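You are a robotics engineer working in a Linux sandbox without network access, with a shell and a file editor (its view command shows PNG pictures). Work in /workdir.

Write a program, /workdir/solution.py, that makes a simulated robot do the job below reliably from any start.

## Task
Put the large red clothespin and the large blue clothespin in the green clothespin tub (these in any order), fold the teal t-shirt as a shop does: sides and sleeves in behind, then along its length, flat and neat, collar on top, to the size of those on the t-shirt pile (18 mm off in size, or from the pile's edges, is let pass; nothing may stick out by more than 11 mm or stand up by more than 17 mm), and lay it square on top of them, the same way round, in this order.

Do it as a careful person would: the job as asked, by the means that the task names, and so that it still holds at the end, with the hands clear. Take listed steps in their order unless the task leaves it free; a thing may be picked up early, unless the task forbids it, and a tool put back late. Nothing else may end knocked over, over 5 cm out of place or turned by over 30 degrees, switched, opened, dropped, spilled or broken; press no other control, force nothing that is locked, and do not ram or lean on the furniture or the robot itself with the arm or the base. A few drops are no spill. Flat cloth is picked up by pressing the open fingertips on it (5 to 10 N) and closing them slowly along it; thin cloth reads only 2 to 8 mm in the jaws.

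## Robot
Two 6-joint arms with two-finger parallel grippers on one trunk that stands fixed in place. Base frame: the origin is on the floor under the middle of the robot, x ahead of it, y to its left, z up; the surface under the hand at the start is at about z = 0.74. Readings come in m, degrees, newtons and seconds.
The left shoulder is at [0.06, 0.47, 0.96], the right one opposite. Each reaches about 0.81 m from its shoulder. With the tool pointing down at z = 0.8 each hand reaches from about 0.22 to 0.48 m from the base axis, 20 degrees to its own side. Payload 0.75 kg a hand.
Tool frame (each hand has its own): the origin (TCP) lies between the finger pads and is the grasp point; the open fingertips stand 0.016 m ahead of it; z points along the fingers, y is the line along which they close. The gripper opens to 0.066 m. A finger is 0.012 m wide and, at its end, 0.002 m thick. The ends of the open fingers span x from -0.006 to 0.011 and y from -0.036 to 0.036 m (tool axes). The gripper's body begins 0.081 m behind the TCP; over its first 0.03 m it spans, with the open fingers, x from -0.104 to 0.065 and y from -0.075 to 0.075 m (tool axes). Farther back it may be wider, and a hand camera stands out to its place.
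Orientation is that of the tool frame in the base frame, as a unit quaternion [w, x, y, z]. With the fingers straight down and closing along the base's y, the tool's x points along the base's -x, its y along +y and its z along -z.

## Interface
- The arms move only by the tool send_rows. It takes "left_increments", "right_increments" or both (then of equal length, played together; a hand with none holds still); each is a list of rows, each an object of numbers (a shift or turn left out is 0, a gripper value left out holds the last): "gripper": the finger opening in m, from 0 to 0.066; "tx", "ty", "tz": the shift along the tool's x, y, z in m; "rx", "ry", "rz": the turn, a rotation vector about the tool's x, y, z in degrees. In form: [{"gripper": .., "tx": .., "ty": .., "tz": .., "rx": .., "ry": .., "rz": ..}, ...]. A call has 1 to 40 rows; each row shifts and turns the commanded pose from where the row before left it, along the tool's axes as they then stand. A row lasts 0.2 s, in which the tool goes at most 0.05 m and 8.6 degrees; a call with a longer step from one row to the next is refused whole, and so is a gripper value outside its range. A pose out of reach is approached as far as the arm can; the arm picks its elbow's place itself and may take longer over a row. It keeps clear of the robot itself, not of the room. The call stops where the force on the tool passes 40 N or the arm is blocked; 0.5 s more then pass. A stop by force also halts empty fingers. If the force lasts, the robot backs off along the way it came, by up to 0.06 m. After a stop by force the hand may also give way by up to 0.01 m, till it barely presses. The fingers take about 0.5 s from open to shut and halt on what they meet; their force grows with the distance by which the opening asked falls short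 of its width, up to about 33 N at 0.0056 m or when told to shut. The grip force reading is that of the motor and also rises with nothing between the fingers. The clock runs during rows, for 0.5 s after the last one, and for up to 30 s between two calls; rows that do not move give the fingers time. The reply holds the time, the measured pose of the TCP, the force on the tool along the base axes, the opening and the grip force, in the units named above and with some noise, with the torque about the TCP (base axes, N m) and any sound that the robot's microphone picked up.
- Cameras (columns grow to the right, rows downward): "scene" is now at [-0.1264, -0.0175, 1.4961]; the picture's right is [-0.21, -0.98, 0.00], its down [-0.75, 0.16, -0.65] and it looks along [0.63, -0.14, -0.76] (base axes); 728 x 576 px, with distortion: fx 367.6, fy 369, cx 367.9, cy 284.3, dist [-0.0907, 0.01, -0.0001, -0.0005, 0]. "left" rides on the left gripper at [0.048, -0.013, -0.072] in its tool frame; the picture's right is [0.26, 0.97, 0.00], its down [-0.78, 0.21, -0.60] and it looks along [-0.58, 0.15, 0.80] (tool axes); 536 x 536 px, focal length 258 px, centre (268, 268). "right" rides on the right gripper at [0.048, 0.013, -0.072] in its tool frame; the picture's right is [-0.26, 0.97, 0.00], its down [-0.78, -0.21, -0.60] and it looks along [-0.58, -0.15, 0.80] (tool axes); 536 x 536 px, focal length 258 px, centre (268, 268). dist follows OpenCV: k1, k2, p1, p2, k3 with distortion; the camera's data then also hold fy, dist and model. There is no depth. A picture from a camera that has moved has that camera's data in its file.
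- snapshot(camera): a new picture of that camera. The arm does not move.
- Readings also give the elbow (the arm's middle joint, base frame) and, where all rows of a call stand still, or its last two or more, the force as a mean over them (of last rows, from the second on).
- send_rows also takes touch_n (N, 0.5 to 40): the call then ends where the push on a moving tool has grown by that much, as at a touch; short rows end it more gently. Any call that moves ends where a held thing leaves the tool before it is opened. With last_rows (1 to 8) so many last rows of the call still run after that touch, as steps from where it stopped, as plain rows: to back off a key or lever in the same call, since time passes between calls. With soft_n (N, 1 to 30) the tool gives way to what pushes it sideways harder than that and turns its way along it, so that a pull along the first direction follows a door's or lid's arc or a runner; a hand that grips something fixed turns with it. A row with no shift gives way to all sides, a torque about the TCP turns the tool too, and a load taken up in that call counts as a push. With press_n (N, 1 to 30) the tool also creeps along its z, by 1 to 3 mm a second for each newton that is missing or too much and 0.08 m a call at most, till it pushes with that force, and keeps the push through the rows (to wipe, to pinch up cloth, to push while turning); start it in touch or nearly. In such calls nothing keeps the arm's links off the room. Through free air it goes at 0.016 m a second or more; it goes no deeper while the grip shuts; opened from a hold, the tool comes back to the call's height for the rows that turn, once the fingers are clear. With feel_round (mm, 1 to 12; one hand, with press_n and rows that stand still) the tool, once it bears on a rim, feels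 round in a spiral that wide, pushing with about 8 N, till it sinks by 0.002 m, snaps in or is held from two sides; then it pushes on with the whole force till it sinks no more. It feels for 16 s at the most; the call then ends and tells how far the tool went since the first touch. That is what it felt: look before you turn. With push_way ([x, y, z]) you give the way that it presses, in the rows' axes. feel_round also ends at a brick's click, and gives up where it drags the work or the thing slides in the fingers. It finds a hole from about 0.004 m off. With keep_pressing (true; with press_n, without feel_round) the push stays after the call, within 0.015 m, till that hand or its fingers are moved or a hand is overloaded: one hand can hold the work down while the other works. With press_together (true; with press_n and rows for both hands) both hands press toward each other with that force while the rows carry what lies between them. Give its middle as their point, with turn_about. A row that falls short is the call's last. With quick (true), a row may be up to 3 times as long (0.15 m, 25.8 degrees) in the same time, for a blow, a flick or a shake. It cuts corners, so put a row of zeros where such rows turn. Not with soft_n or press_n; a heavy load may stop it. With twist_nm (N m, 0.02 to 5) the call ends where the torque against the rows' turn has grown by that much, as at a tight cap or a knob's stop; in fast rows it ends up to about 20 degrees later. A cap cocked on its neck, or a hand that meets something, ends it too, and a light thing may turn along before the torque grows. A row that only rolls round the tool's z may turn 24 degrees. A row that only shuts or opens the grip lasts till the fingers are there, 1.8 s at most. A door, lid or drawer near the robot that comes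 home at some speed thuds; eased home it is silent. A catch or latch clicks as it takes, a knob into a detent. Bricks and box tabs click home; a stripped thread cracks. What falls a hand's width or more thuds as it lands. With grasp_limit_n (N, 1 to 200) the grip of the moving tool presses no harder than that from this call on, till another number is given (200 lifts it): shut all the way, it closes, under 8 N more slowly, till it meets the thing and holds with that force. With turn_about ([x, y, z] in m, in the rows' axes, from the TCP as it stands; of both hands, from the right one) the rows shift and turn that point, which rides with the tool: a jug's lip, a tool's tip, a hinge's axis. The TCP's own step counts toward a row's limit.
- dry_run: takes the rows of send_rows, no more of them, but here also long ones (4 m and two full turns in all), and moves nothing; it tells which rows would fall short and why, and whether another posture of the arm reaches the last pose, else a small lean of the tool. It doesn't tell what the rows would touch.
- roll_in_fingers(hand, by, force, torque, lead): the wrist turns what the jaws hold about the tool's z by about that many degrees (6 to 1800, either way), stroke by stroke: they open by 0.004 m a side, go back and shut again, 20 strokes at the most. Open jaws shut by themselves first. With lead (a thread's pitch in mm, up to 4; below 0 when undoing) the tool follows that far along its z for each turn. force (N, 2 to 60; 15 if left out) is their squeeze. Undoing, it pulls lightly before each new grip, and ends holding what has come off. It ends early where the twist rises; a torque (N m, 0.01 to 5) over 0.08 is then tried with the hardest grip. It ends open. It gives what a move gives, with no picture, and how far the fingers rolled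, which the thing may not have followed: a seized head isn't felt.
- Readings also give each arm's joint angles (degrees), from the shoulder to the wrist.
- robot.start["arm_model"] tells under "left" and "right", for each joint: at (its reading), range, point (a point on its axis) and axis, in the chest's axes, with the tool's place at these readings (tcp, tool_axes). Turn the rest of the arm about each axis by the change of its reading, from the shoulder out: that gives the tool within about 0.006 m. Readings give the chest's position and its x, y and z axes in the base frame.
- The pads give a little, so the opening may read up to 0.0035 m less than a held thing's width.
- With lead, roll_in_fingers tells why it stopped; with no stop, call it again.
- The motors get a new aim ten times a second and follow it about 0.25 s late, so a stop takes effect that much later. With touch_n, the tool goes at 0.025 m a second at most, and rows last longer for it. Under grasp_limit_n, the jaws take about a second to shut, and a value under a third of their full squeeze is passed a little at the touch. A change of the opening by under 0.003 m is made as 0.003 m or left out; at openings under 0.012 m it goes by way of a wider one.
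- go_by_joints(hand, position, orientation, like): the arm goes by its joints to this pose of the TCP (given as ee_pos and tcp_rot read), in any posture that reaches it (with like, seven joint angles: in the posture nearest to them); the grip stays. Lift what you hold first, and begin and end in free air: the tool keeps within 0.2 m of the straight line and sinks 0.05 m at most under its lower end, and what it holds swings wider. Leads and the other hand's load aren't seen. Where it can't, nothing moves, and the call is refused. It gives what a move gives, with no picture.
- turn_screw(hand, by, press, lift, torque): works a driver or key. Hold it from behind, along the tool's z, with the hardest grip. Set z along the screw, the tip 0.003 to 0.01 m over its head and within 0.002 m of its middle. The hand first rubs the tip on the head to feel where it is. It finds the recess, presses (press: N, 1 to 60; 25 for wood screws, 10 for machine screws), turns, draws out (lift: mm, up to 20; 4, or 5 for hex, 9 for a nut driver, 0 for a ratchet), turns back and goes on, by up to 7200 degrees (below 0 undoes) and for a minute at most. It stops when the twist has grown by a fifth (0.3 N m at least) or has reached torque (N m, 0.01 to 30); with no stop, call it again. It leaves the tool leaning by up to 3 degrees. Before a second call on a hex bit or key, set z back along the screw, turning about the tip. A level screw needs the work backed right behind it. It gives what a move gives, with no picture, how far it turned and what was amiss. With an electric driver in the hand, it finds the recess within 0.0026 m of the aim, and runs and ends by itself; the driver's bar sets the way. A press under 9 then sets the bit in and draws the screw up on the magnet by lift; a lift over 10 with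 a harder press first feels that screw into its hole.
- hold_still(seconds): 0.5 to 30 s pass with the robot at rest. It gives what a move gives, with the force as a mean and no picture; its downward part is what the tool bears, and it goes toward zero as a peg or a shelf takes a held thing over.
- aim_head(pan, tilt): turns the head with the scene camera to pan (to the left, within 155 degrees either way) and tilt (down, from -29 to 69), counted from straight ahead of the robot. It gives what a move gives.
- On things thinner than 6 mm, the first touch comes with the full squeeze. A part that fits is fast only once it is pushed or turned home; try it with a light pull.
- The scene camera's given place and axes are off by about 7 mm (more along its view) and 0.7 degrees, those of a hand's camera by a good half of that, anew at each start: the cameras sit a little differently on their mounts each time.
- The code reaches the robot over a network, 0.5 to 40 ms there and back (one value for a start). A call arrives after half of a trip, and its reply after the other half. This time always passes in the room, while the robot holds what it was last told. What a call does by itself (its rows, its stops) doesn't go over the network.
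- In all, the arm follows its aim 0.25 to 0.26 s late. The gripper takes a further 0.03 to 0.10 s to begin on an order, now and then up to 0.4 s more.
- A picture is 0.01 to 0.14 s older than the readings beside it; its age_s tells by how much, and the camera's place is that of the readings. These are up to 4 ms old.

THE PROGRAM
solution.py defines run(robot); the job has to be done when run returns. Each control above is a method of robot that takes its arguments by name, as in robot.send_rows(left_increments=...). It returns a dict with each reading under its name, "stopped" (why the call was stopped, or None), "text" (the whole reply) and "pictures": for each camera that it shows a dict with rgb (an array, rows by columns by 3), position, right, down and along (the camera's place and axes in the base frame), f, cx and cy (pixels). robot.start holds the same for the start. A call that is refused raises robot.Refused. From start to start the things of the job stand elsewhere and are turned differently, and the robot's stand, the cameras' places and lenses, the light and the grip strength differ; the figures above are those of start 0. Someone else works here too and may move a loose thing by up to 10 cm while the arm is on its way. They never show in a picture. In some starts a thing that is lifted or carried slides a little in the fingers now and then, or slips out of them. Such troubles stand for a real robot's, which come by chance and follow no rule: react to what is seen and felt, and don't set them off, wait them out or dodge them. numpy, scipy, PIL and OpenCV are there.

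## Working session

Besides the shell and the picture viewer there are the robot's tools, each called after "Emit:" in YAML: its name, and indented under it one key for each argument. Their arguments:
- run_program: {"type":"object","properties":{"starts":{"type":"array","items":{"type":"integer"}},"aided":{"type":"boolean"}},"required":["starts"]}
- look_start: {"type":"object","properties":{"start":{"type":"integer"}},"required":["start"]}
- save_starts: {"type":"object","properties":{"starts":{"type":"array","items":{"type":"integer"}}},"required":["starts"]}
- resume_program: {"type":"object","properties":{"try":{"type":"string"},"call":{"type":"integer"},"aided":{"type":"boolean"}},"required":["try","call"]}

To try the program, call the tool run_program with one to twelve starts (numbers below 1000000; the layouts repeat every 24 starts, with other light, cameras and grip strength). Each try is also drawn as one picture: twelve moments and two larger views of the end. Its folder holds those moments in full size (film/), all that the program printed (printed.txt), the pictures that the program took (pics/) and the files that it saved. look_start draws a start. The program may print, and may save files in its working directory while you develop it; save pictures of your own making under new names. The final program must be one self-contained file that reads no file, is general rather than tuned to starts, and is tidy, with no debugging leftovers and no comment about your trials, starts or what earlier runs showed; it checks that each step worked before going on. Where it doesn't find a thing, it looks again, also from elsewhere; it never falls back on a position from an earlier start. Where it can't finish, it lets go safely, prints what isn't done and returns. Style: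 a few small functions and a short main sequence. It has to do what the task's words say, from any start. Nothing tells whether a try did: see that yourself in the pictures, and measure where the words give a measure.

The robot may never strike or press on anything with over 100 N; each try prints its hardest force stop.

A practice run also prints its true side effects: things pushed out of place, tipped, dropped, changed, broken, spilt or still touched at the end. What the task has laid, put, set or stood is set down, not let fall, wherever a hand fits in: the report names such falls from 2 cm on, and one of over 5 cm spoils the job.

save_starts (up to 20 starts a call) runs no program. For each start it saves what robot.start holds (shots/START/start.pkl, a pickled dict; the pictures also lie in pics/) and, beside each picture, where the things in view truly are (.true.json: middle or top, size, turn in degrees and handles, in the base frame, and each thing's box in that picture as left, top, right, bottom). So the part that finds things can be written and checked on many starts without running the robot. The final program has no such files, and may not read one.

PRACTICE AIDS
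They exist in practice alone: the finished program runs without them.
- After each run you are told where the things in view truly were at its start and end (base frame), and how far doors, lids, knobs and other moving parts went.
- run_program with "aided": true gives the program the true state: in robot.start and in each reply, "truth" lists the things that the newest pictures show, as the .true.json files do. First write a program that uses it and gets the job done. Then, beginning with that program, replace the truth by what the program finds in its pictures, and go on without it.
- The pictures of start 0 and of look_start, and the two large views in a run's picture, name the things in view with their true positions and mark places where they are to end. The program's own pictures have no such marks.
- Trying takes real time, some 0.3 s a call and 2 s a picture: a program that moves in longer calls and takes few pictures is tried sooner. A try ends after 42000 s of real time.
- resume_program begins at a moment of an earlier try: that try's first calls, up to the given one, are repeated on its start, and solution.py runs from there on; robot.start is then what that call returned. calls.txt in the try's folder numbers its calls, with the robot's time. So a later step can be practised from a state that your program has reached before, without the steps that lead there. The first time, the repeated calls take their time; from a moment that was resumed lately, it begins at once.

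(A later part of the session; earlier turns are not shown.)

View /tmp/m1.png

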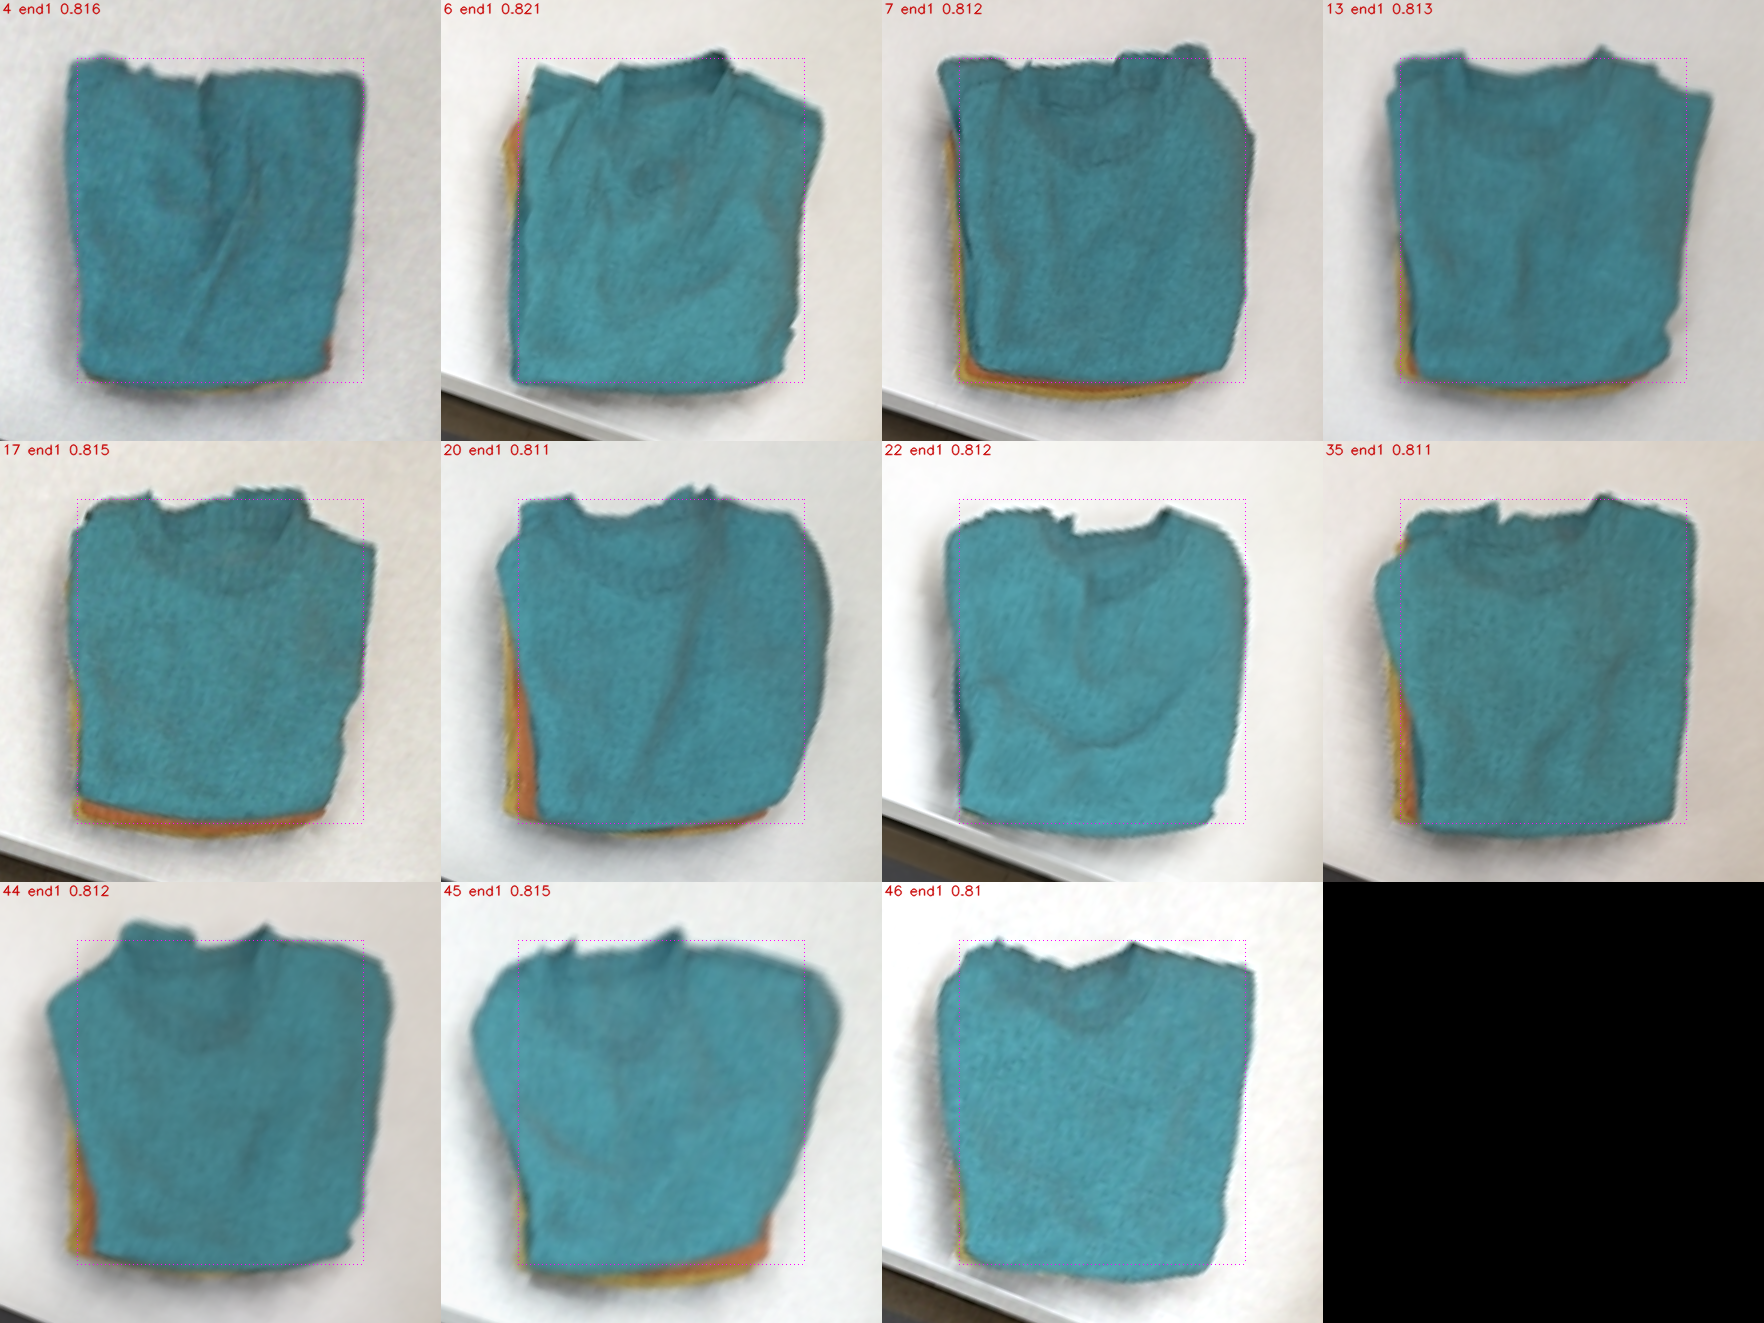

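View /tmp/m.png

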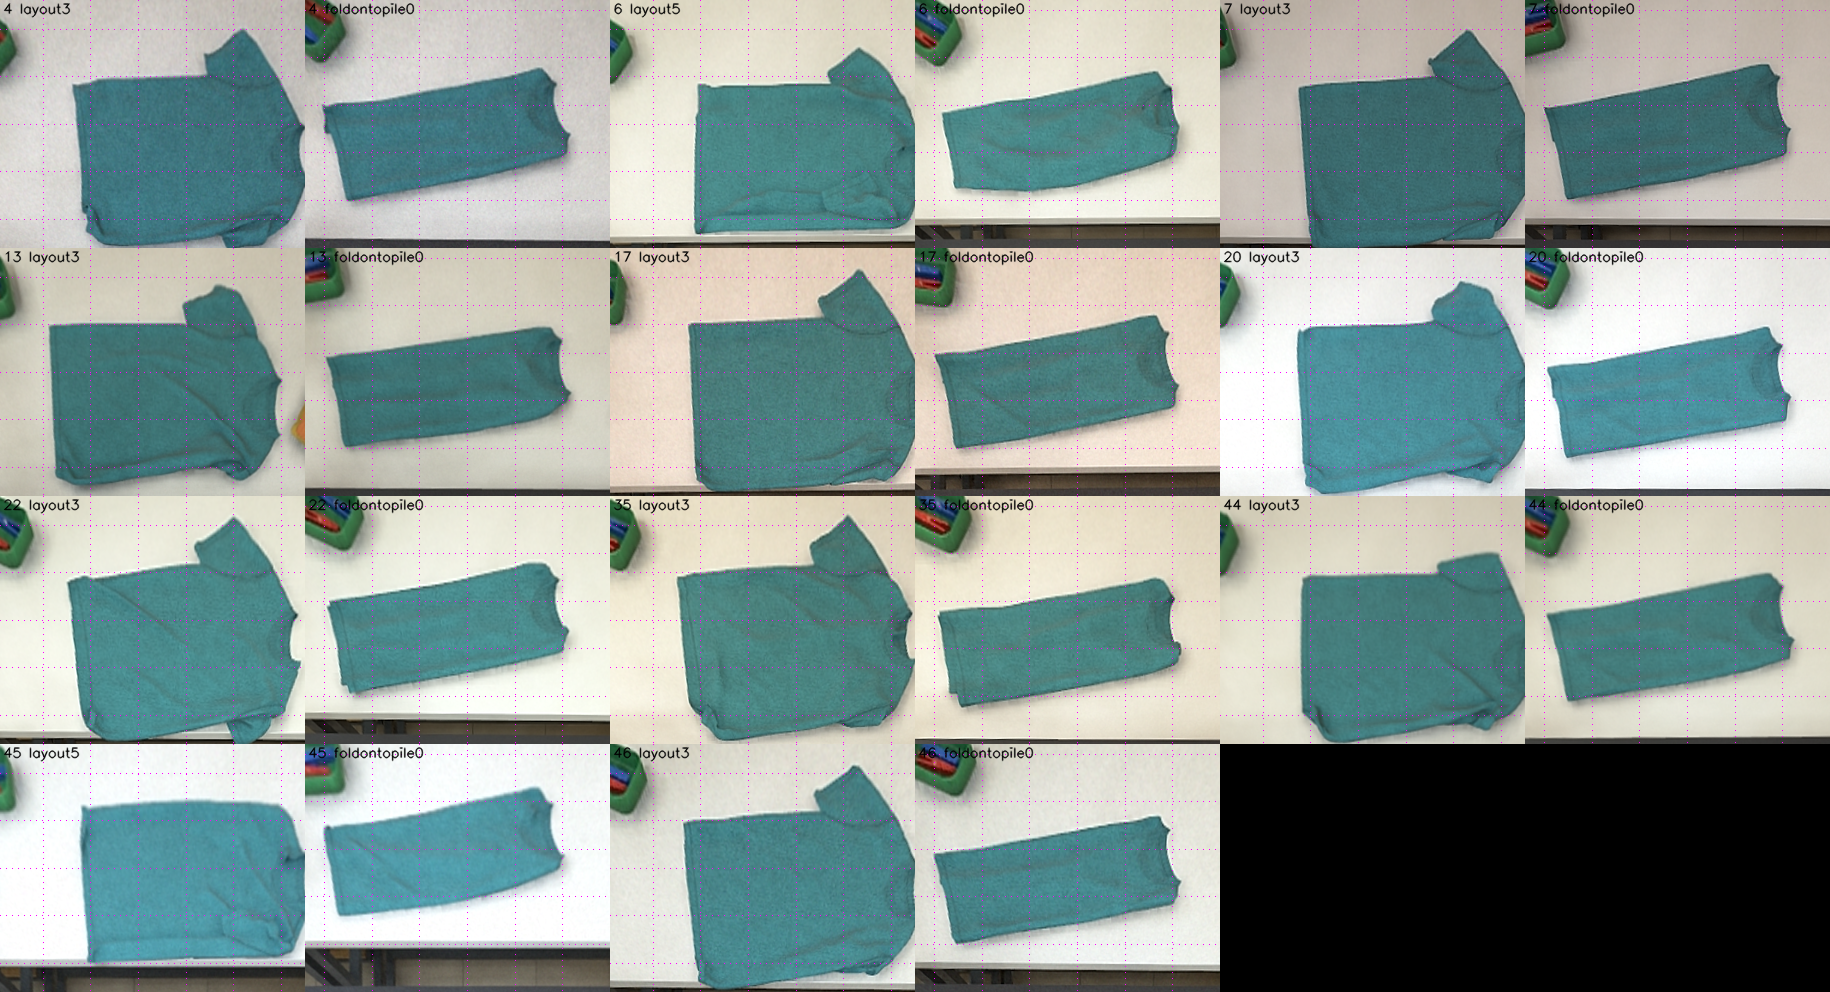

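```bash
cd /workdir; ls; ls dev; wc -l src/*.py; cat src/d_shirt.py
```

```text
__pycache__
dev
model
pics
runs
shots
solution.py
src
src023
src_024
src_025
src_026
src_027
src_028
src_029
src_030
start0
S.py
b.sh
cam.py
chain.py
crop.py
e.py
e014.py
e015.py
e016.py
e017.py
e018.py
e019.py
ed.py
fake.py
hooks.py
lay.py
lib0.py
lib1.py
lib2.py
lib3.py
lib4.py
mk.py
mont.py
pk.py
t.py
trailview.py
true.py
truthof.py
view.py
x.py
x025.py
x026.py
x027.py
x028.py
x029.py
  153 src/a_geometry.py
  213 src/b_sight.py
  214 src/c_arms.py
  534 src/d_shirt.py
 1114 total

# ---------------------------------------------------------------- pinching cloth

def on_cloth(hand, point, yaw=None):
    """The fingertips on a point of the table, leaning if they can so that both touch it."""
    way = radial(hand, point)
    if yaw is not None and abs(near_angle(yaw, way) - way) < 40:
        way = near_angle(yaw, way)
    pose = reach(hand, point + UP * (TABLE + 0.012), yaw, toward=way)
    return shifted(pose, point + UP * TABLE - tips(pose))


def sunk(poses, opening, depth):
    """The poses with their lower fingertips this far below what they stand on."""
    return {h: landed(pose, opening, tips(pose)[2] - depth) for h, pose in poses.items()}


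def pressed(poses, opening, depth, slant):
    """Sunk poses that allow for the arm: it is stiffer near its shoulder, and pressing makes the fingertips creep away from it."""
    def press(hand, pose):
        down = depth * min(1, apart(pose, SHOULDER[hand]) / 0.46) ** 1.5
        return landed(shifted(pose, -unit(radial(hand, pose)) * slant * down), opening, tips(pose)[2] - down)

    return {h: press(h, pose) for h, pose in poses.items()}


def hover(arms, poses, opening):
    """Holds the open hands just over the cloth and corrects their poses for what the arms lag."""
    low = sunk(poses, opening, 0)
    arms.play(leg(raised(low, 0.075), opening), leg(raised(low, 0.027)))
    return {h: moved(h, pose, (arms.aim[h] - arms.pose(h))[:3] * [0.6, 0.6, 0.8]) for h, pose in poses.items()}


def nip(arms, poses, opening, least, slant=0.0):
    """Presses the open fingertips on the cloth and closes them slowly along it, harder where they catch too little."""
    hands = list(poses)
    for depth in (0.012, 0.018, 0.025):
        arms.play(leg(sunk(poses, opening, -0.015), opening), leg(sunk(poses, opening, -0.003)),
                  leg(pressed(poses, opening, depth - 0.003, slant), step=0.016),
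                  leg(pressed(poses, 0.014, depth + 0.003, slant), 0.014, rows=3), leg(pressed(poses, 0, depth, slant), 0.0))
        poses = {h: pose for h, pose in poses.items() if arms.width(h) < least}
        if not poses or depth > 0.02:
            break
        opening = min(opening + 0.007, 0.066)
        arms.play(leg(pressed(poses, opening, depth - 0.003, slant), opening, rows=4), leg(sunk(poses, opening, -0.03)))
    need(all(map(arms.holds, hands)), 'the fingers caught no cloth')


def within_reach(hand, point, scene):
    """The point, or else the nearest one on the cloth's edge that the hand can reach."""
    outline = cloth(scene, TABLE + 0.004 + point[2]) + UP * point[2]
    points = np.vstack([point, inward(outline, outline, 0.012)])
    points = points[(apart(points.T, SHOULDER[hand]) < 0.715) & (points[:, 0] > 0.275)]
    need(len(points), 'the t-shirt is out of reach')
    return points[apart(points.T, point).argmin()]


def pinch(arms, scene, points, yaws=None, least=0.0015):
    """Takes the cloth at these points, which each hand looks for again from close by."""
    points = {h: within_reach(h, point, scene) for h, point in points.items()}
    need(len(points) == 1 or apart(*points.values()) > 0.16 and points['left'][1] > points['right'][1] - 0.18, 'the hands would meet')
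    poses = hover(arms, {h: on_cloth(h, point, yaws and yaws[h]) for h, point in points.items()}, 0.042)
    for hand, point in points.items():
        off = offset(scene, arms.look(hand), point + UP * (TABLE + 0.006), 'teal')
        arms.learn(scene, off)
        poses[hand] = tips_over(moved(hand, poses[hand], off), tips(poses[hand]) + off)
    nip(arms, poses, 0.042, least)
    return {h: at(tips(pose), 0) for h, pose in poses.items()}


def carry(arms, *legs):
    arms.play(*legs)
    need(all(map(arms.holds, HANDS)), 'the t-shirt slipped out')


# ---------------------------------------------------------------- laying the shirt out

def lay_toward(arms, site):
    """Lifts the shirt between both hands and lays it down toward the robot."""
    left, right = (at(tips(arms.aim[h]), 0) for h in HANDS)
    span, angle, yaws = apart(left, right), near_angle(heading(left - right), 90, 360), {h: arms.aim[h][3] for h in HANDS}

    def hold(point, z, part=1.0, lean=0):
        turn = (92 - angle) * part
        return leg(pair(point, span, angle + turn, z, {h: yaws[h] + turn / 2 for h in HANDS}, lean), step=0.04)

    carry(arms, hold((left + right) / 2, 0.9, 0.1), hold([0.48, site.y + 0.06], 1.15, 0.55, 20),
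          hold([0.68, site.y], 1.2, lean=20), leg(HANDS, rows=2),
          *(hold([site.near + x, site.y], z) for x, z in ((0.36, 1.1), (0.18, 0.91), (0.04, 0.79), (0, 0.768))))
    let_go(arms)


def take_trailing(arms, holder, angle):
    """Draws the shirt out with one hand and takes the tip that trails with the other."""
    way = ((0.44, 0.05, 1.0), (0.42, -0.07, 1.28), (0.42, -0.07, 1.28), (0.4, 0.17, 1.07), (0.38, 0.38, 0.86))
    dangle(arms, holder, *([x, y * SIDE[holder], z] for x, y, z in way))
    scene = arms.look()
    outline = cloth(scene)
    pinch(arms, scene, {OTHER[holder]: inward(tip(outline, angle), outline, 0.012)})


def drag(arms, scene, hand, point, to):
    pinch(arms, scene, {hand: point})
    arms.play(leg(raised({hand: arms.aim[hand]}, 0.04)), leg({hand: reach(hand, at(to, 0.775), arms.aim[hand][3])}, step=0.03))
    let_go(arms, hands=[hand])


def spread(arms, site, scene, outline):
    """Draws a heap out by a tip, takes the tip that trails and lays the shirt down between the two."""
    twice, site.handled = site.handled, True
    first = inward(tip(outline, 85), outline, 0.016)
    if apart(first, SHOULDER['left']) > 0.695:
        drag(arms, scene, 'right', first, [0.45, 0.08])
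        scene = arms.look()
        outline = cloth(scene)
        first = inward(tip(outline, 85), outline, 0.016)
    pinch(arms, scene, {'left': first}, {'left': heading(first - outline.mean(0)) - 105})
    holder, angle = 'left', -50
    if twice:
        take_trailing(arms, 'left', -90)
        arms.play(leg({'left': moved('left', arms.aim['left'], -UP * 0.09)}))
        let_go(arms, hands=['left'])
        holder, angle = 'right', 90
    for tries_left in (2, 1, 0):
        try:
            take_trailing(arms, holder, angle)
            return lay_toward(arms, site)
        except Miss:
            if not (tries_left and arms.holds(holder)):
                raise
            let_go(arms, hands=[OTHER[holder]])


def turn_over(arms, site, scene, outline):
    """Lays a shirt that is spread askew down anew, by its far tip and the end that lies farther from it."""
    far = tip(outline, 0)
    end = max(tip(outline, 90), tip(outline, -90), key=lambda point: apart(point, far))
    points = sorted((inward(point, outline, 0.012) for point in (far, end)), key=lambda point: -point[1])
    pinch(arms, scene, dict(zip(HANDS, points)))
    lay_toward(arms, site)


def hem_corners(outline, angle):
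    """The hem's corners, shared out so that the hands reach least far."""
    corners = [inward(tip(outline, angle + 180 + aside), outline, 0.008) for aside in (-45, 45)]
    shares = [dict(zip(HANDS, order)) for order in (corners, corners[::-1]) if order[0][1] > order[1][1] - 0.12]
    return min(shares, key=lambda share: max(apart(share[h], SHOULDER[h]) for h in HANDS))


def draw_left(arms, site, scene, outline):
    """Brings a hem that lies to the right within reach of the left hand."""
    point = inward(tip(outline, 90, 0.03), outline, 0.008)
    drag(arms, scene, 'left', point, [min(point[0], 0.5), min(point[1] + 0.15, site.left - 0.02)])


def lay_by_hem(arms, site, scene, outline, angle):
    """Lets the shirt hang from the hem's corners and lays it down away from the robot."""
    points = pinch(arms, scene, hem_corners(outline, angle))
    span, end = apart(*points.values()), min(site.near + 0.39, 0.685)
    way = ((0.47, 1.0, 20), (0.32, 1.27, 35), (0.2, 1.27, 35), (0.2, 1.27, 35), (0.28, 1.16, 25),
           (end - 0.17, 0.91, 20), (end - 0.04, 0.79, 20), (end, 0.765, 20))
    carry(arms, *(leg(pair([x, site.y * (0.7 - x) / 0.5], span, 90, z, lean=lean), rows=2) for x, z, lean in way))
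    let_go(arms)


def lay_by_side(arms, site, scene, outline, angle, side):
    """Takes one side by hem and shoulder and lays it nearest to the robot, the collar to the right."""
    corner, angle = side_line(outline, angle, side)
    u, v = unit(angle), unit(angle + 90) * side
    neck = collar(outline, corner - v * BODY_WIDTH / 2, angle) if side > 0 else None
    aside = -0.022 if neck is None else (neck - corner) @ v + 0.15
    hem = corner - v * 0.016 + u * (ends(outline, corner, angle, -0.022 * side)[0] + 0.016)
    shoulder = corner + v * (aside - 0.005) + u * (ends(outline, corner, angle, aside * side)[1] - 0.014)
    while apart(hem, SHOULDER['left']) > 0.68 and apart(hem, corner) < 0.08:
        hem = hem + u * 0.003
    while shoulder[0] < site.near and apart(shoulder, corner) > 0.33:
        shoulder = shoulder - u * 0.003
    need(apart(hem, shoulder) > 0.25, 'the side of the t-shirt is not seen')
    pinch(arms, scene, {'left': hem, 'right': shoulder})
    lay_toward(arms, site)


def fold_lines(outline, angle):
    """The frame of a shirt that lies crosswise, taken from its far edge, and its neck (or None)."""
    corner, angle = side_line(outline, angle, 1)
    origin = corner - unit(angle + 90) * BODY_WIDTH / 2
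    return origin, angle, collar(outline, origin, angle)


def next_move(scene, outline, moves):
    """The step and its arguments that bring the shirt nearer to lying flat and crosswise, front up; None if it does."""
    (angle, misfit), size = hem_angle(outline), area(outline)
    if misfit < 0.013 and abs(angle + 90) < 30 and size > 0.11:
        origin, axis, neck = fold_lines(outline, angle)
        straight = size > 0.135 and neck is not None and abs((neck - origin) @ unit(axis + 90)) < 0.04
        if straight and front_rib(scene, neck, axis) > 0.048:
            return None
        if straight or misfit < 0.0095:
            return lay_by_side, angle, 1
    if misfit < 0.008 and abs(angle + 180) < 30 and np.ptp(outline @ unit(angle)) > 0.435:
        return lay_by_side, angle, -1
    if misfit < (0.011 if size > 0.085 else 0.008) and abs(angle + 90) > 30:
        far = unit(angle)[1] > 0.7 and apart(hem_corners(outline, angle)['left'], SHOULDER['left']) > 0.675
        return (draw_left,) if far and draw_left not in moves[-1:] else (lay_by_hem, angle)
    return (turn_over,) if moves and np.ptp(outline[:, 1]) > 0.42 else (spread,)


def lay_out(arms, site):
    moves = []
    while len(moves) < 18:
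        scene = arms.look()
        outline = cloth(scene)
        move = next_move(scene, outline, moves)
        if move is None:
            return scene
        step, *args = (spread,) if moves[-4:] == [move[0]] * 4 else move
        moves.append(step)
        try:
            attempt(arms, 1, step, site, scene, outline, *args)
        except Miss:
            moves.append(step)
    raise Miss('the t-shirt does not come to lie flat')


# ---------------------------------------------------------------- folding

def take_far_fold(arms, scene):
    """Lifts the shirt at hem and shoulder by the line on which its far side is to fold; returns that line's length."""
    outline = cloth(scene)
    origin, angle, neck = fold_lines(outline, hem_angle(outline)[0])
    u, v = unit(angle), unit(angle + 90)
    at_shoulder = FAR_FOLD - 0.003 + (neck - origin) @ v
    points = {'left': origin + v * FAR_FOLD + u * (ends(outline, origin, angle, FAR_FOLD)[0] + 0.014),
              'right': origin + v * at_shoulder + u * (ends(outline, origin, angle, at_shoulder)[1] - 0.017)}
    yaws = {'left': angle, 'right': angle + 180}
    points = pinch(arms, scene, points, yaws, 0.0033)
    span = apart(*points.values()) + 0.014
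    carry(arms, leg(pair(sum(points.values()) / 2 - v * 0.04, span, angle + 180, 0.9, yaws), step=0.035))
    return span


def far_fold_at(site, span, x, z, backs=(0, 0), step=0.03):
    """The held line so far beyond the strip's near edge and above the table."""
    u, v = unit(STRIP_ANGLE), unit(STRIP_ANGLE + 90)
    return leg({h: reach(h, at(site.strip, TABLE + z) + u * along + v * (x + FAR_FOLD - 0.19 - back), STRIP_ANGLE + 90 - 90 * SIDE[h])
                for h, along, back in zip(HANDS, (-0.228, span - 0.228), backs)}, step=step)


def lay_in_z(arms, site, span, wider):
    """Lets the shirt hang from its far fold, drags the near side straight and lays the rest back over it, so that both sides go in behind."""
    def hold(x, z, step, more=wider, backs=(0, 0.018)):
        return far_fold_at(site, span, x + more, z + more, backs, step)

    carry(arms, far_fold_at(site, span, 0.15, 0.2, step=0.04), hold(0.245, 0.41, 0.04, 0), leg(HANDS, rows=2),
          hold(0.21, 0.37, 0.027, 0), hold(0.055, 0.205, 0.028, 0), hold(-0.05, 0.208, 0.027), hold(-0.035, 0.168, 0.027),
          hold(0.074, 0.116, 0.022, backs=(0, 0)), hold(0.13, 0.066, 0.022, backs=(0, 0)),
          far_fold_at(site, span, 0.19 + 2 * wider, 0.028, step=0.022))


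def fold_sides(arms, site, scene):
    span, wider = take_far_fold(arms, scene), STRIP_WIDTH - 0.193
    for _ in range(4):
        lay_in_z(arms, site, span, wider)
        lack = STRIP_WIDTH - np.diff(edges(cloth(arms.look(), TABLE + 0.008), site.strip, STRIP_ANGLE, (-0.04, 0.04))).mean()
        if abs(lack) < 0.005:
            break
        wider += np.clip(0.6 * lack, -0.01, 0.01)
    let_go(arms, 0.022)


def edges(outline, origin, angle, stations):
    """How far to the left of a line the outline's right and left edges lie, at these distances along it."""
    return np.array([ends(outline, origin + unit(angle) * along, angle + 90, 0) for along in stations])


def strip_of(scene):
    """Outline, direction and cross-fold middle of the shirt with its sides folded in."""
    outline = cloth(scene, TABLE + 0.008)
    corners, angles = zip(*(side_line(outline, STRIP_ANGLE, side, 0.08, 0.36) for side in (1, -1)))
    origin, angle = np.mean(corners, 0), np.mean(angles)
    length = ((outline - origin) @ unit(angle)).max()
    need(length > SHIRT_LENGTH - 0.03 and np.ptp(outline @ unit(angle + 90)) < PILE_WIDTH + 0.03, 'the sides are not folded in')
    middle = origin + unit(angle) * (length / 2 + 0.005)
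    return outline, angle, middle + unit(angle + 90) * (edges(outline, middle, angle, (-0.04, 0.04)).mean() - 0.002)


def take_middle(arms, angle, middle):
    """Pinches all layers of the strip on its cross fold; the hands lean apart to come close, and line up by seeing each other."""
    u, v = unit(angle), unit(angle + 90)
    for span in np.arange(GRIP_SPAN, 0.14, 0.004):
        poses = {h: straddling(h, at(middle, TABLE) + v * s * span / 2, angle, 38, 0, (1, 5, 5)) for h, s in SIDE.items()}
        if sum(SIDE[h] * (pose[:3] + rot(pose).apply(GRIPPER_CORNER)) for h, pose in poses.items()) @ v > 0.008:
            break
    poses = hover(arms, poses, BITE)
    left, right = (tips_aside(arms.look(OTHER[h]), tips(arms.pose(h)), angle, BITE) for h in HANDS)
    ahead = np.clip(0.7 * (left - right), -0.02, 0.02) - 0.003
    nip(arms, {h: shifted(pose, -u * SIDE[h] * ahead / 2) for h, pose in poses.items()}, BITE, 0.005, 0.65)


class Hang:
    """The strip as it hangs folded in half between the hands."""

    def __init__(self, arms, angle, middle):
        v = unit(angle + 90)
        self.asides = {h: (tips(arms.pose(h)) - middle) @ v for h in HANDS}
        self.outs = {h: -SIDE[h] * np.degrees(np.arcsin(rot(arms.aim[h]).apply(UP) @ v)) for h in HANDS}
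        self.roll, self.wider, self.skew = 22, 0.018, -0.006

    def at(self, point, z, angle, pitch=0, roll=1.0, part=1.0, step=0.03):
        u, v = unit(angle), unit(angle + 90)
        return leg({h: straddling(h, at(point, z) + v * self.asides[h] + (v * self.wider + u * self.skew) * s * part / 2, angle,
                                  self.outs[h] + roll * self.roll, pitch, (1, 1.2, 3)) for h, s in SIDE.items()}, step=step)

    def over(self, pile, along, height, pitch, roll=1.0, step=0.022):
        return self.at(pile[0] + unit(pile[1]) * (along - PILE_LENGTH / 2), PILE_TOP + height, pile[1], pitch, roll, step=step)


def lift_middle(arms, hang, angle, middle, pile):
    turn = pile[1] - angle
    carry(arms, hang.at(middle, 0.82, angle, roll=0, part=0.5, step=0.02),
          hang.at([0.37, middle[1] - 0.03], 0.99, angle + turn * 0.2, 8, 0.1), hang.at([0.41, 0.03], 1.055, angle + turn * 0.55, 15, 0.2),
          hang.at([0.47, -0.06], 1.06, angle + turn * 0.9, 28, 0.6))


def drape(arms, hang, pile):
    """Lets the hanging ends down behind the pile's far edge and draws the fold nearly to its near edge."""
    carry(arms, hang.over(pile, 0.278, 0.272, 38, step=0.035), leg(HANDS, rows=2), hang.over(pile, 0.278, 0.215, 36),
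          hang.over(pile, 0.23, 0.195, 32), hang.over(pile, 0.167, 0.15, 26), hang.over(pile, 0.1, 0.088, 19, 0.8),
          hang.over(pile, 0.06, 0.054, 15, 0.6), hang.over(pile, 0.038, 0.038, 14, 0.5, 0.015))


def to_go(arms, hand, middle, yaw):
    """How far a hand's camera sees the held fold from its place over the pile's near edge."""
    u, v, cells = unit(yaw), unit(yaw + 90), square(70, 0.001)[:, 50:91]
    edge = at(middle, PILE_TOP - 0.01) - u * 0.112 + v * 0.06 * SIDE[hand]
    points = edge + u * cells[..., :1] + v * cells[..., 1:2]
    seen = points[signs(arms.look(hand), points, 'orange') > 0]
    return tips(arms.pose(hand)) @ u - (np.percentile(seen @ u, 0.5) if len(seen) > 30 else edge @ u) - 0.018


def drape_evenly(arms, hang, pile):
    """Drapes the strip again until its far end has spread and lies in the pile's middle."""
    aim = pile
    for drapes in range(1, 5):
        drape(arms, hang, aim)
        sides = edges(cloth(arms.look(), PILE_TOP + 0.014), *pile, (0.05, 0.07, 0.09))
        aside, width = (sides.max() + sides.min()) / 2, np.ptp(sides)
        if drapes == 4 or abs(aside) < 0.006 and width > PILE_WIDTH + (0.01 if drapes == 1 else -0.006):
            return
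        hang.skew = np.clip(hang.skew + aside, -0.022, 0.012)
        aim = aim[0] - unit(pile[1] + 90) * np.clip(0.35 * aside, -0.008, 0.008), pile[1]
        carry(arms, hang.over(aim, 0.1, 0.13, 20, 0.8, 0.04), hang.over(aim, 0.18, 0.21, 31, step=0.04))


def lay_on_pile(arms, strip, pile):
    """Lifts the strip, which folds it in half, and draws it over the pile with the hem's half below."""
    _, angle, middle = strip
    take_middle(arms, angle, middle)
    hang = Hang(arms, angle, middle)
    lift_middle(arms, hang, angle, middle, pile)
    drape_evenly(arms, hang, pile)
    for part, most, down in ((0.8, 0.035, 0.004), (1.0, 0.012, 0.01)):
        pulls = {h: np.clip(part * to_go(arms, h, *pile), -0.003, most) for h in HANDS}
        arms.play(leg({h: moved(h, arms.aim[h], -unit(pile[1]) * pull - UP * down) for h, pull in pulls.items()}, step=0.01))
    leave_fold(arms)
    pat_flat(arms, *pile)
    check_edges(arms, *pile)


def leave_fold(arms):
    arms.play(leg(HANDS, 0.03, rows=3),
              leg({h: moved(h, arms.aim[h], UP * 0.007 - rot(arms.aim[h]).apply(UP) * 0.035) for h in HANDS}, step=0.014))
    park(arms)


def pat_flat(arms, middle, yaw):
    """Presses the fold and then the rest of the folded shirt down with the open fingertips."""
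    spots = ((-0.095, -0.045, 0), (-0.095, 0.045, 0), (-0.075, 0, 0), (-0.05, -0.08, 90), (0.04, -0.085, 90),
             (0.04, 0.085, 90), (-0.05, 0.08, 90), (-0.04, 0, 0), (0.02, 0, 0))
    legs = []
    for u, v, turn in spots:
        pose = reach('right', at(middle + unit(yaw) * u + unit(yaw + 90) * v, 0.8), yaw + turn)
        above, down = ({'right': landed(pose, 0.066, PILE_TOP + height)} for height in (0.054, 0.002))
        legs += [leg(above, 0.066), leg(down, step=0.02), leg(['right']), leg(above)]
    arms.play(leg(raised(legs[0][0], 0.05)), *legs)
    park(arms, ['right'])


def check_edges(arms, middle, yaw):
    outline = cloth(arms.look(), PILE_TOP + 0.014) - middle
    out = np.array([np.percentile(outline @ unit(yaw + turn), 95) for turn in (0, 180, 90, -90)])
    out -= np.repeat([PILE_LENGTH, PILE_WIDTH], 2) / 2
    need(abs(out).max() < 0.03, 'the t-shirt does not lie square on the pile')


# ---------------------------------------------------------------- the pile

def see_pile(arms):
    """The outline of the pile's top t-shirt."""
    arms.play(leg({'right': reach('right', [0.6, -0.6, 1.12], 0)}))
    scene = arms.look()
    for colour, z in (('orange', PILE_TOP - 0.01), ('teal', PILE_TOP + 0.012)):
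        with suppress(Miss):
            outline = cloth(scene, z, colour, GRID[GRID[:, 0, 0] < 0.85][:, GRID[0, :, 1] < 0.05])
            if 0.036 < area(outline) < 0.06:
                return outline
    raise Miss('the t-shirt pile is not seen')


def push_pile(arms, pile, goal, lean, lag):
    """Pushes the pile's side with both fingertips along the arc that ends at the goal; the hand comes down upright, clear of the wall."""
    (centre, yaw), turn = pile, goal[1] - pile[1]
    chord = (goal[0] - centre) / np.sinc(turn / 360)
    along, across = chord @ unit(yaw + turn / 2), chord @ unit(yaw + turn / 2 + 90)
    side = np.copysign(1, across)
    lever = np.clip((0.008 * np.radians(turn) - side * PILE_WIDTH / 2 * along) / (side * max(abs(across), 0.01)), -0.06, 0.06)

    def at_side(part, gap, height=0.002):
        now, mean = yaw + turn * part, yaw + turn * part / 2
        point = centre + (unit(mean) * along + unit(mean + 90) * across) * part * np.sinc(part * turn / 360)
        point = point + unit(now) * lever - unit(now + 90) * side * (PILE_WIDTH / 2 + gap)
        pose = pose_at(at(point, 0.76), now + 90 * side, lean - 300 * max(gap - 0.006, 0), now + 90 * side)
        pose = moved('right', pose, toward=now)
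        opening = min(0.066, 0.007 / (1e-6 + abs(rot(pose).apply([0, 1, 0])[2])))
        pose = landed(tips_over(pose, point), opening, TABLE + 0.002)
        return leg({'right': moved('right', pose, UP * (height - 0.002))}, opening, 0.02 if height < 0.01 else 0.045)

    arms.play(at_side(0, 0.043, 0.12), at_side(0, 0.043), *(at_side(part, 0.012 - (0.012 + lag) * part) for part in np.linspace(0, 1, 8)),
              at_side(1, 0.037), at_side(1, 0.037, 0.12))


def move_pile(arms, site, goal):
    """The pile goes square to the side that is pushed, so a long way is made of two arcs."""
    lean, lag = (22, 0.011) if site.covered else (15, 0.003)
    for _ in range(7):
        (middle, yaw), stage = site.pile, goal
        way, across = goal[0] - middle, unit(yaw + 90)
        if abs(way @ across) < 0.02:
            return
        if np.linalg.norm(way) > 0.19:
            turned = np.clip(2 * near_angle(heading(way) - 90, 0) - (yaw + goal[1]) / 2, -33, 33)
            stage = middle + unit((yaw + turned) / 2 + 90) * way[1] * 0.55, turned
        with suppress(Miss):
            attempt(arms, 1, push_pile, site.pile, stage, lean, lag)
        site.pile = box(see_pile(arms))
        short = (stage[0] - site.pile[0]) @ across * np.sign(way @ across)
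        lag = min(lag + np.clip(short - 0.012, 0, 0.015), 0.035)
    raise Miss('the t-shirt pile does not move')


def put_pile_back(arms, site):
    if site.pile_home:
        move_pile(arms, site, site.pile_home)
        park(arms, ['right'])
        need(apart(site.pile[0], site.pile_home[0]) < 0.045, 'the pile is not where it stood')


def pull_off(arms, site):
    """Takes a badly laid t-shirt off the pile again."""
    scene = arms.look()
    outline = cloth(scene)
    point = inward(tip(outline, 90), outline, 0.012)
    if apart(point, site.pile[0]) < 0.21:
        point = site.pile[0] + unit(site.pile[1] + 90) * 0.085 + UP * 0.05
    pinch(arms, scene, {'left': point})
    arms.play(leg(raised({'left': arms.aim['left']}, 0.09)))
    lower_in_heap(arms, 'left')
    let_go(arms)
    site.pile, site.covered = box(see_pile(arms)), False


def fold_onto_pile(arms, site):
    """Folds the shirt and lays it on the pile, which is brought within reach of both hands for that."""
    if site.covered:
        attempt(arms, 3, pull_off, site)
    put_pile_back(arms, site)
    fold_sides(arms, site, lay_out(arms, site))
    strip = strip_of(arms.look())
    site.pile = box(see_pile(arms))
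    site.pile_home = site.pile_home or site.pile
    move_pile(arms, site, (at([max(0.408, site.near + 0.115), strip[0][:, 1].min() - 0.108], 0), 17))
    site.covered = True
    lay_on_pile(arms, strip, site.pile)


# ---------------------------------------------------------------- the job

class Site:
    """Where on the table the work is done, and what has become of the shirt, the pile and the tub so far."""

    def __init__(self, arms):
        front, self.left = table_edges(arms.look())
        self.near = max(0.285, front + 0.028)
        self.strip = at([max(0.405, front + 0.165), min(0.14, self.left - 0.26)], 0)
        self.y = np.clip(see_pile(arms)[:, 1].max() + 0.29, 0, 0.06)
        self.handled = self.covered = False
        self.pile = self.pile_home = self.tub_home = None
        park(arms, ['right'])


def stow_pins(arms, site):
    attempt(arms, 4, stow_pin, site, 'red', -0.014)
    attempt(arms, 4, stow_pin, site, 'blue', 0.014)


def clear_room(arms, site):
    site.tub_home = site.tub_home or find(arms, 'green', site)[1]
    aside = min(0.43, site.left - 0.08)
    carry_tub(arms, site, at([0.83 - 0.4 * aside, aside], 0))


def put_tub_back(arms, site):
    if site.tub_home:
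        carry_tub(arms, site, site.tub_home[0])


def done(arms, what, tries, step, *args):
    """Whether a part of the job worked; if it did not, the hands have let go and that is printed."""
    try:
        return attempt(arms, tries, step, *args) or True
    except Miss as trouble:
        print(f'Not done: {what} ({trouble})')


def run(robot):
    arms = Arms(robot)
    robot.aim_head(pan=0, tilt=46)
    park(arms)
    site = done(arms, 'any of the job', 2, Site)
    if site and done(arms, 'the clothespins and the t-shirt', 1, stow_pins, site):
        if done(arms, 'the t-shirt', 3, clear_room, site):
            done(arms, 'the t-shirt', 3, fold_onto_pile, site)
        done(arms, 'putting the pile back', 2, put_pile_back, site)
        done(arms, 'putting the tub back', 3, put_tub_back, site)
```

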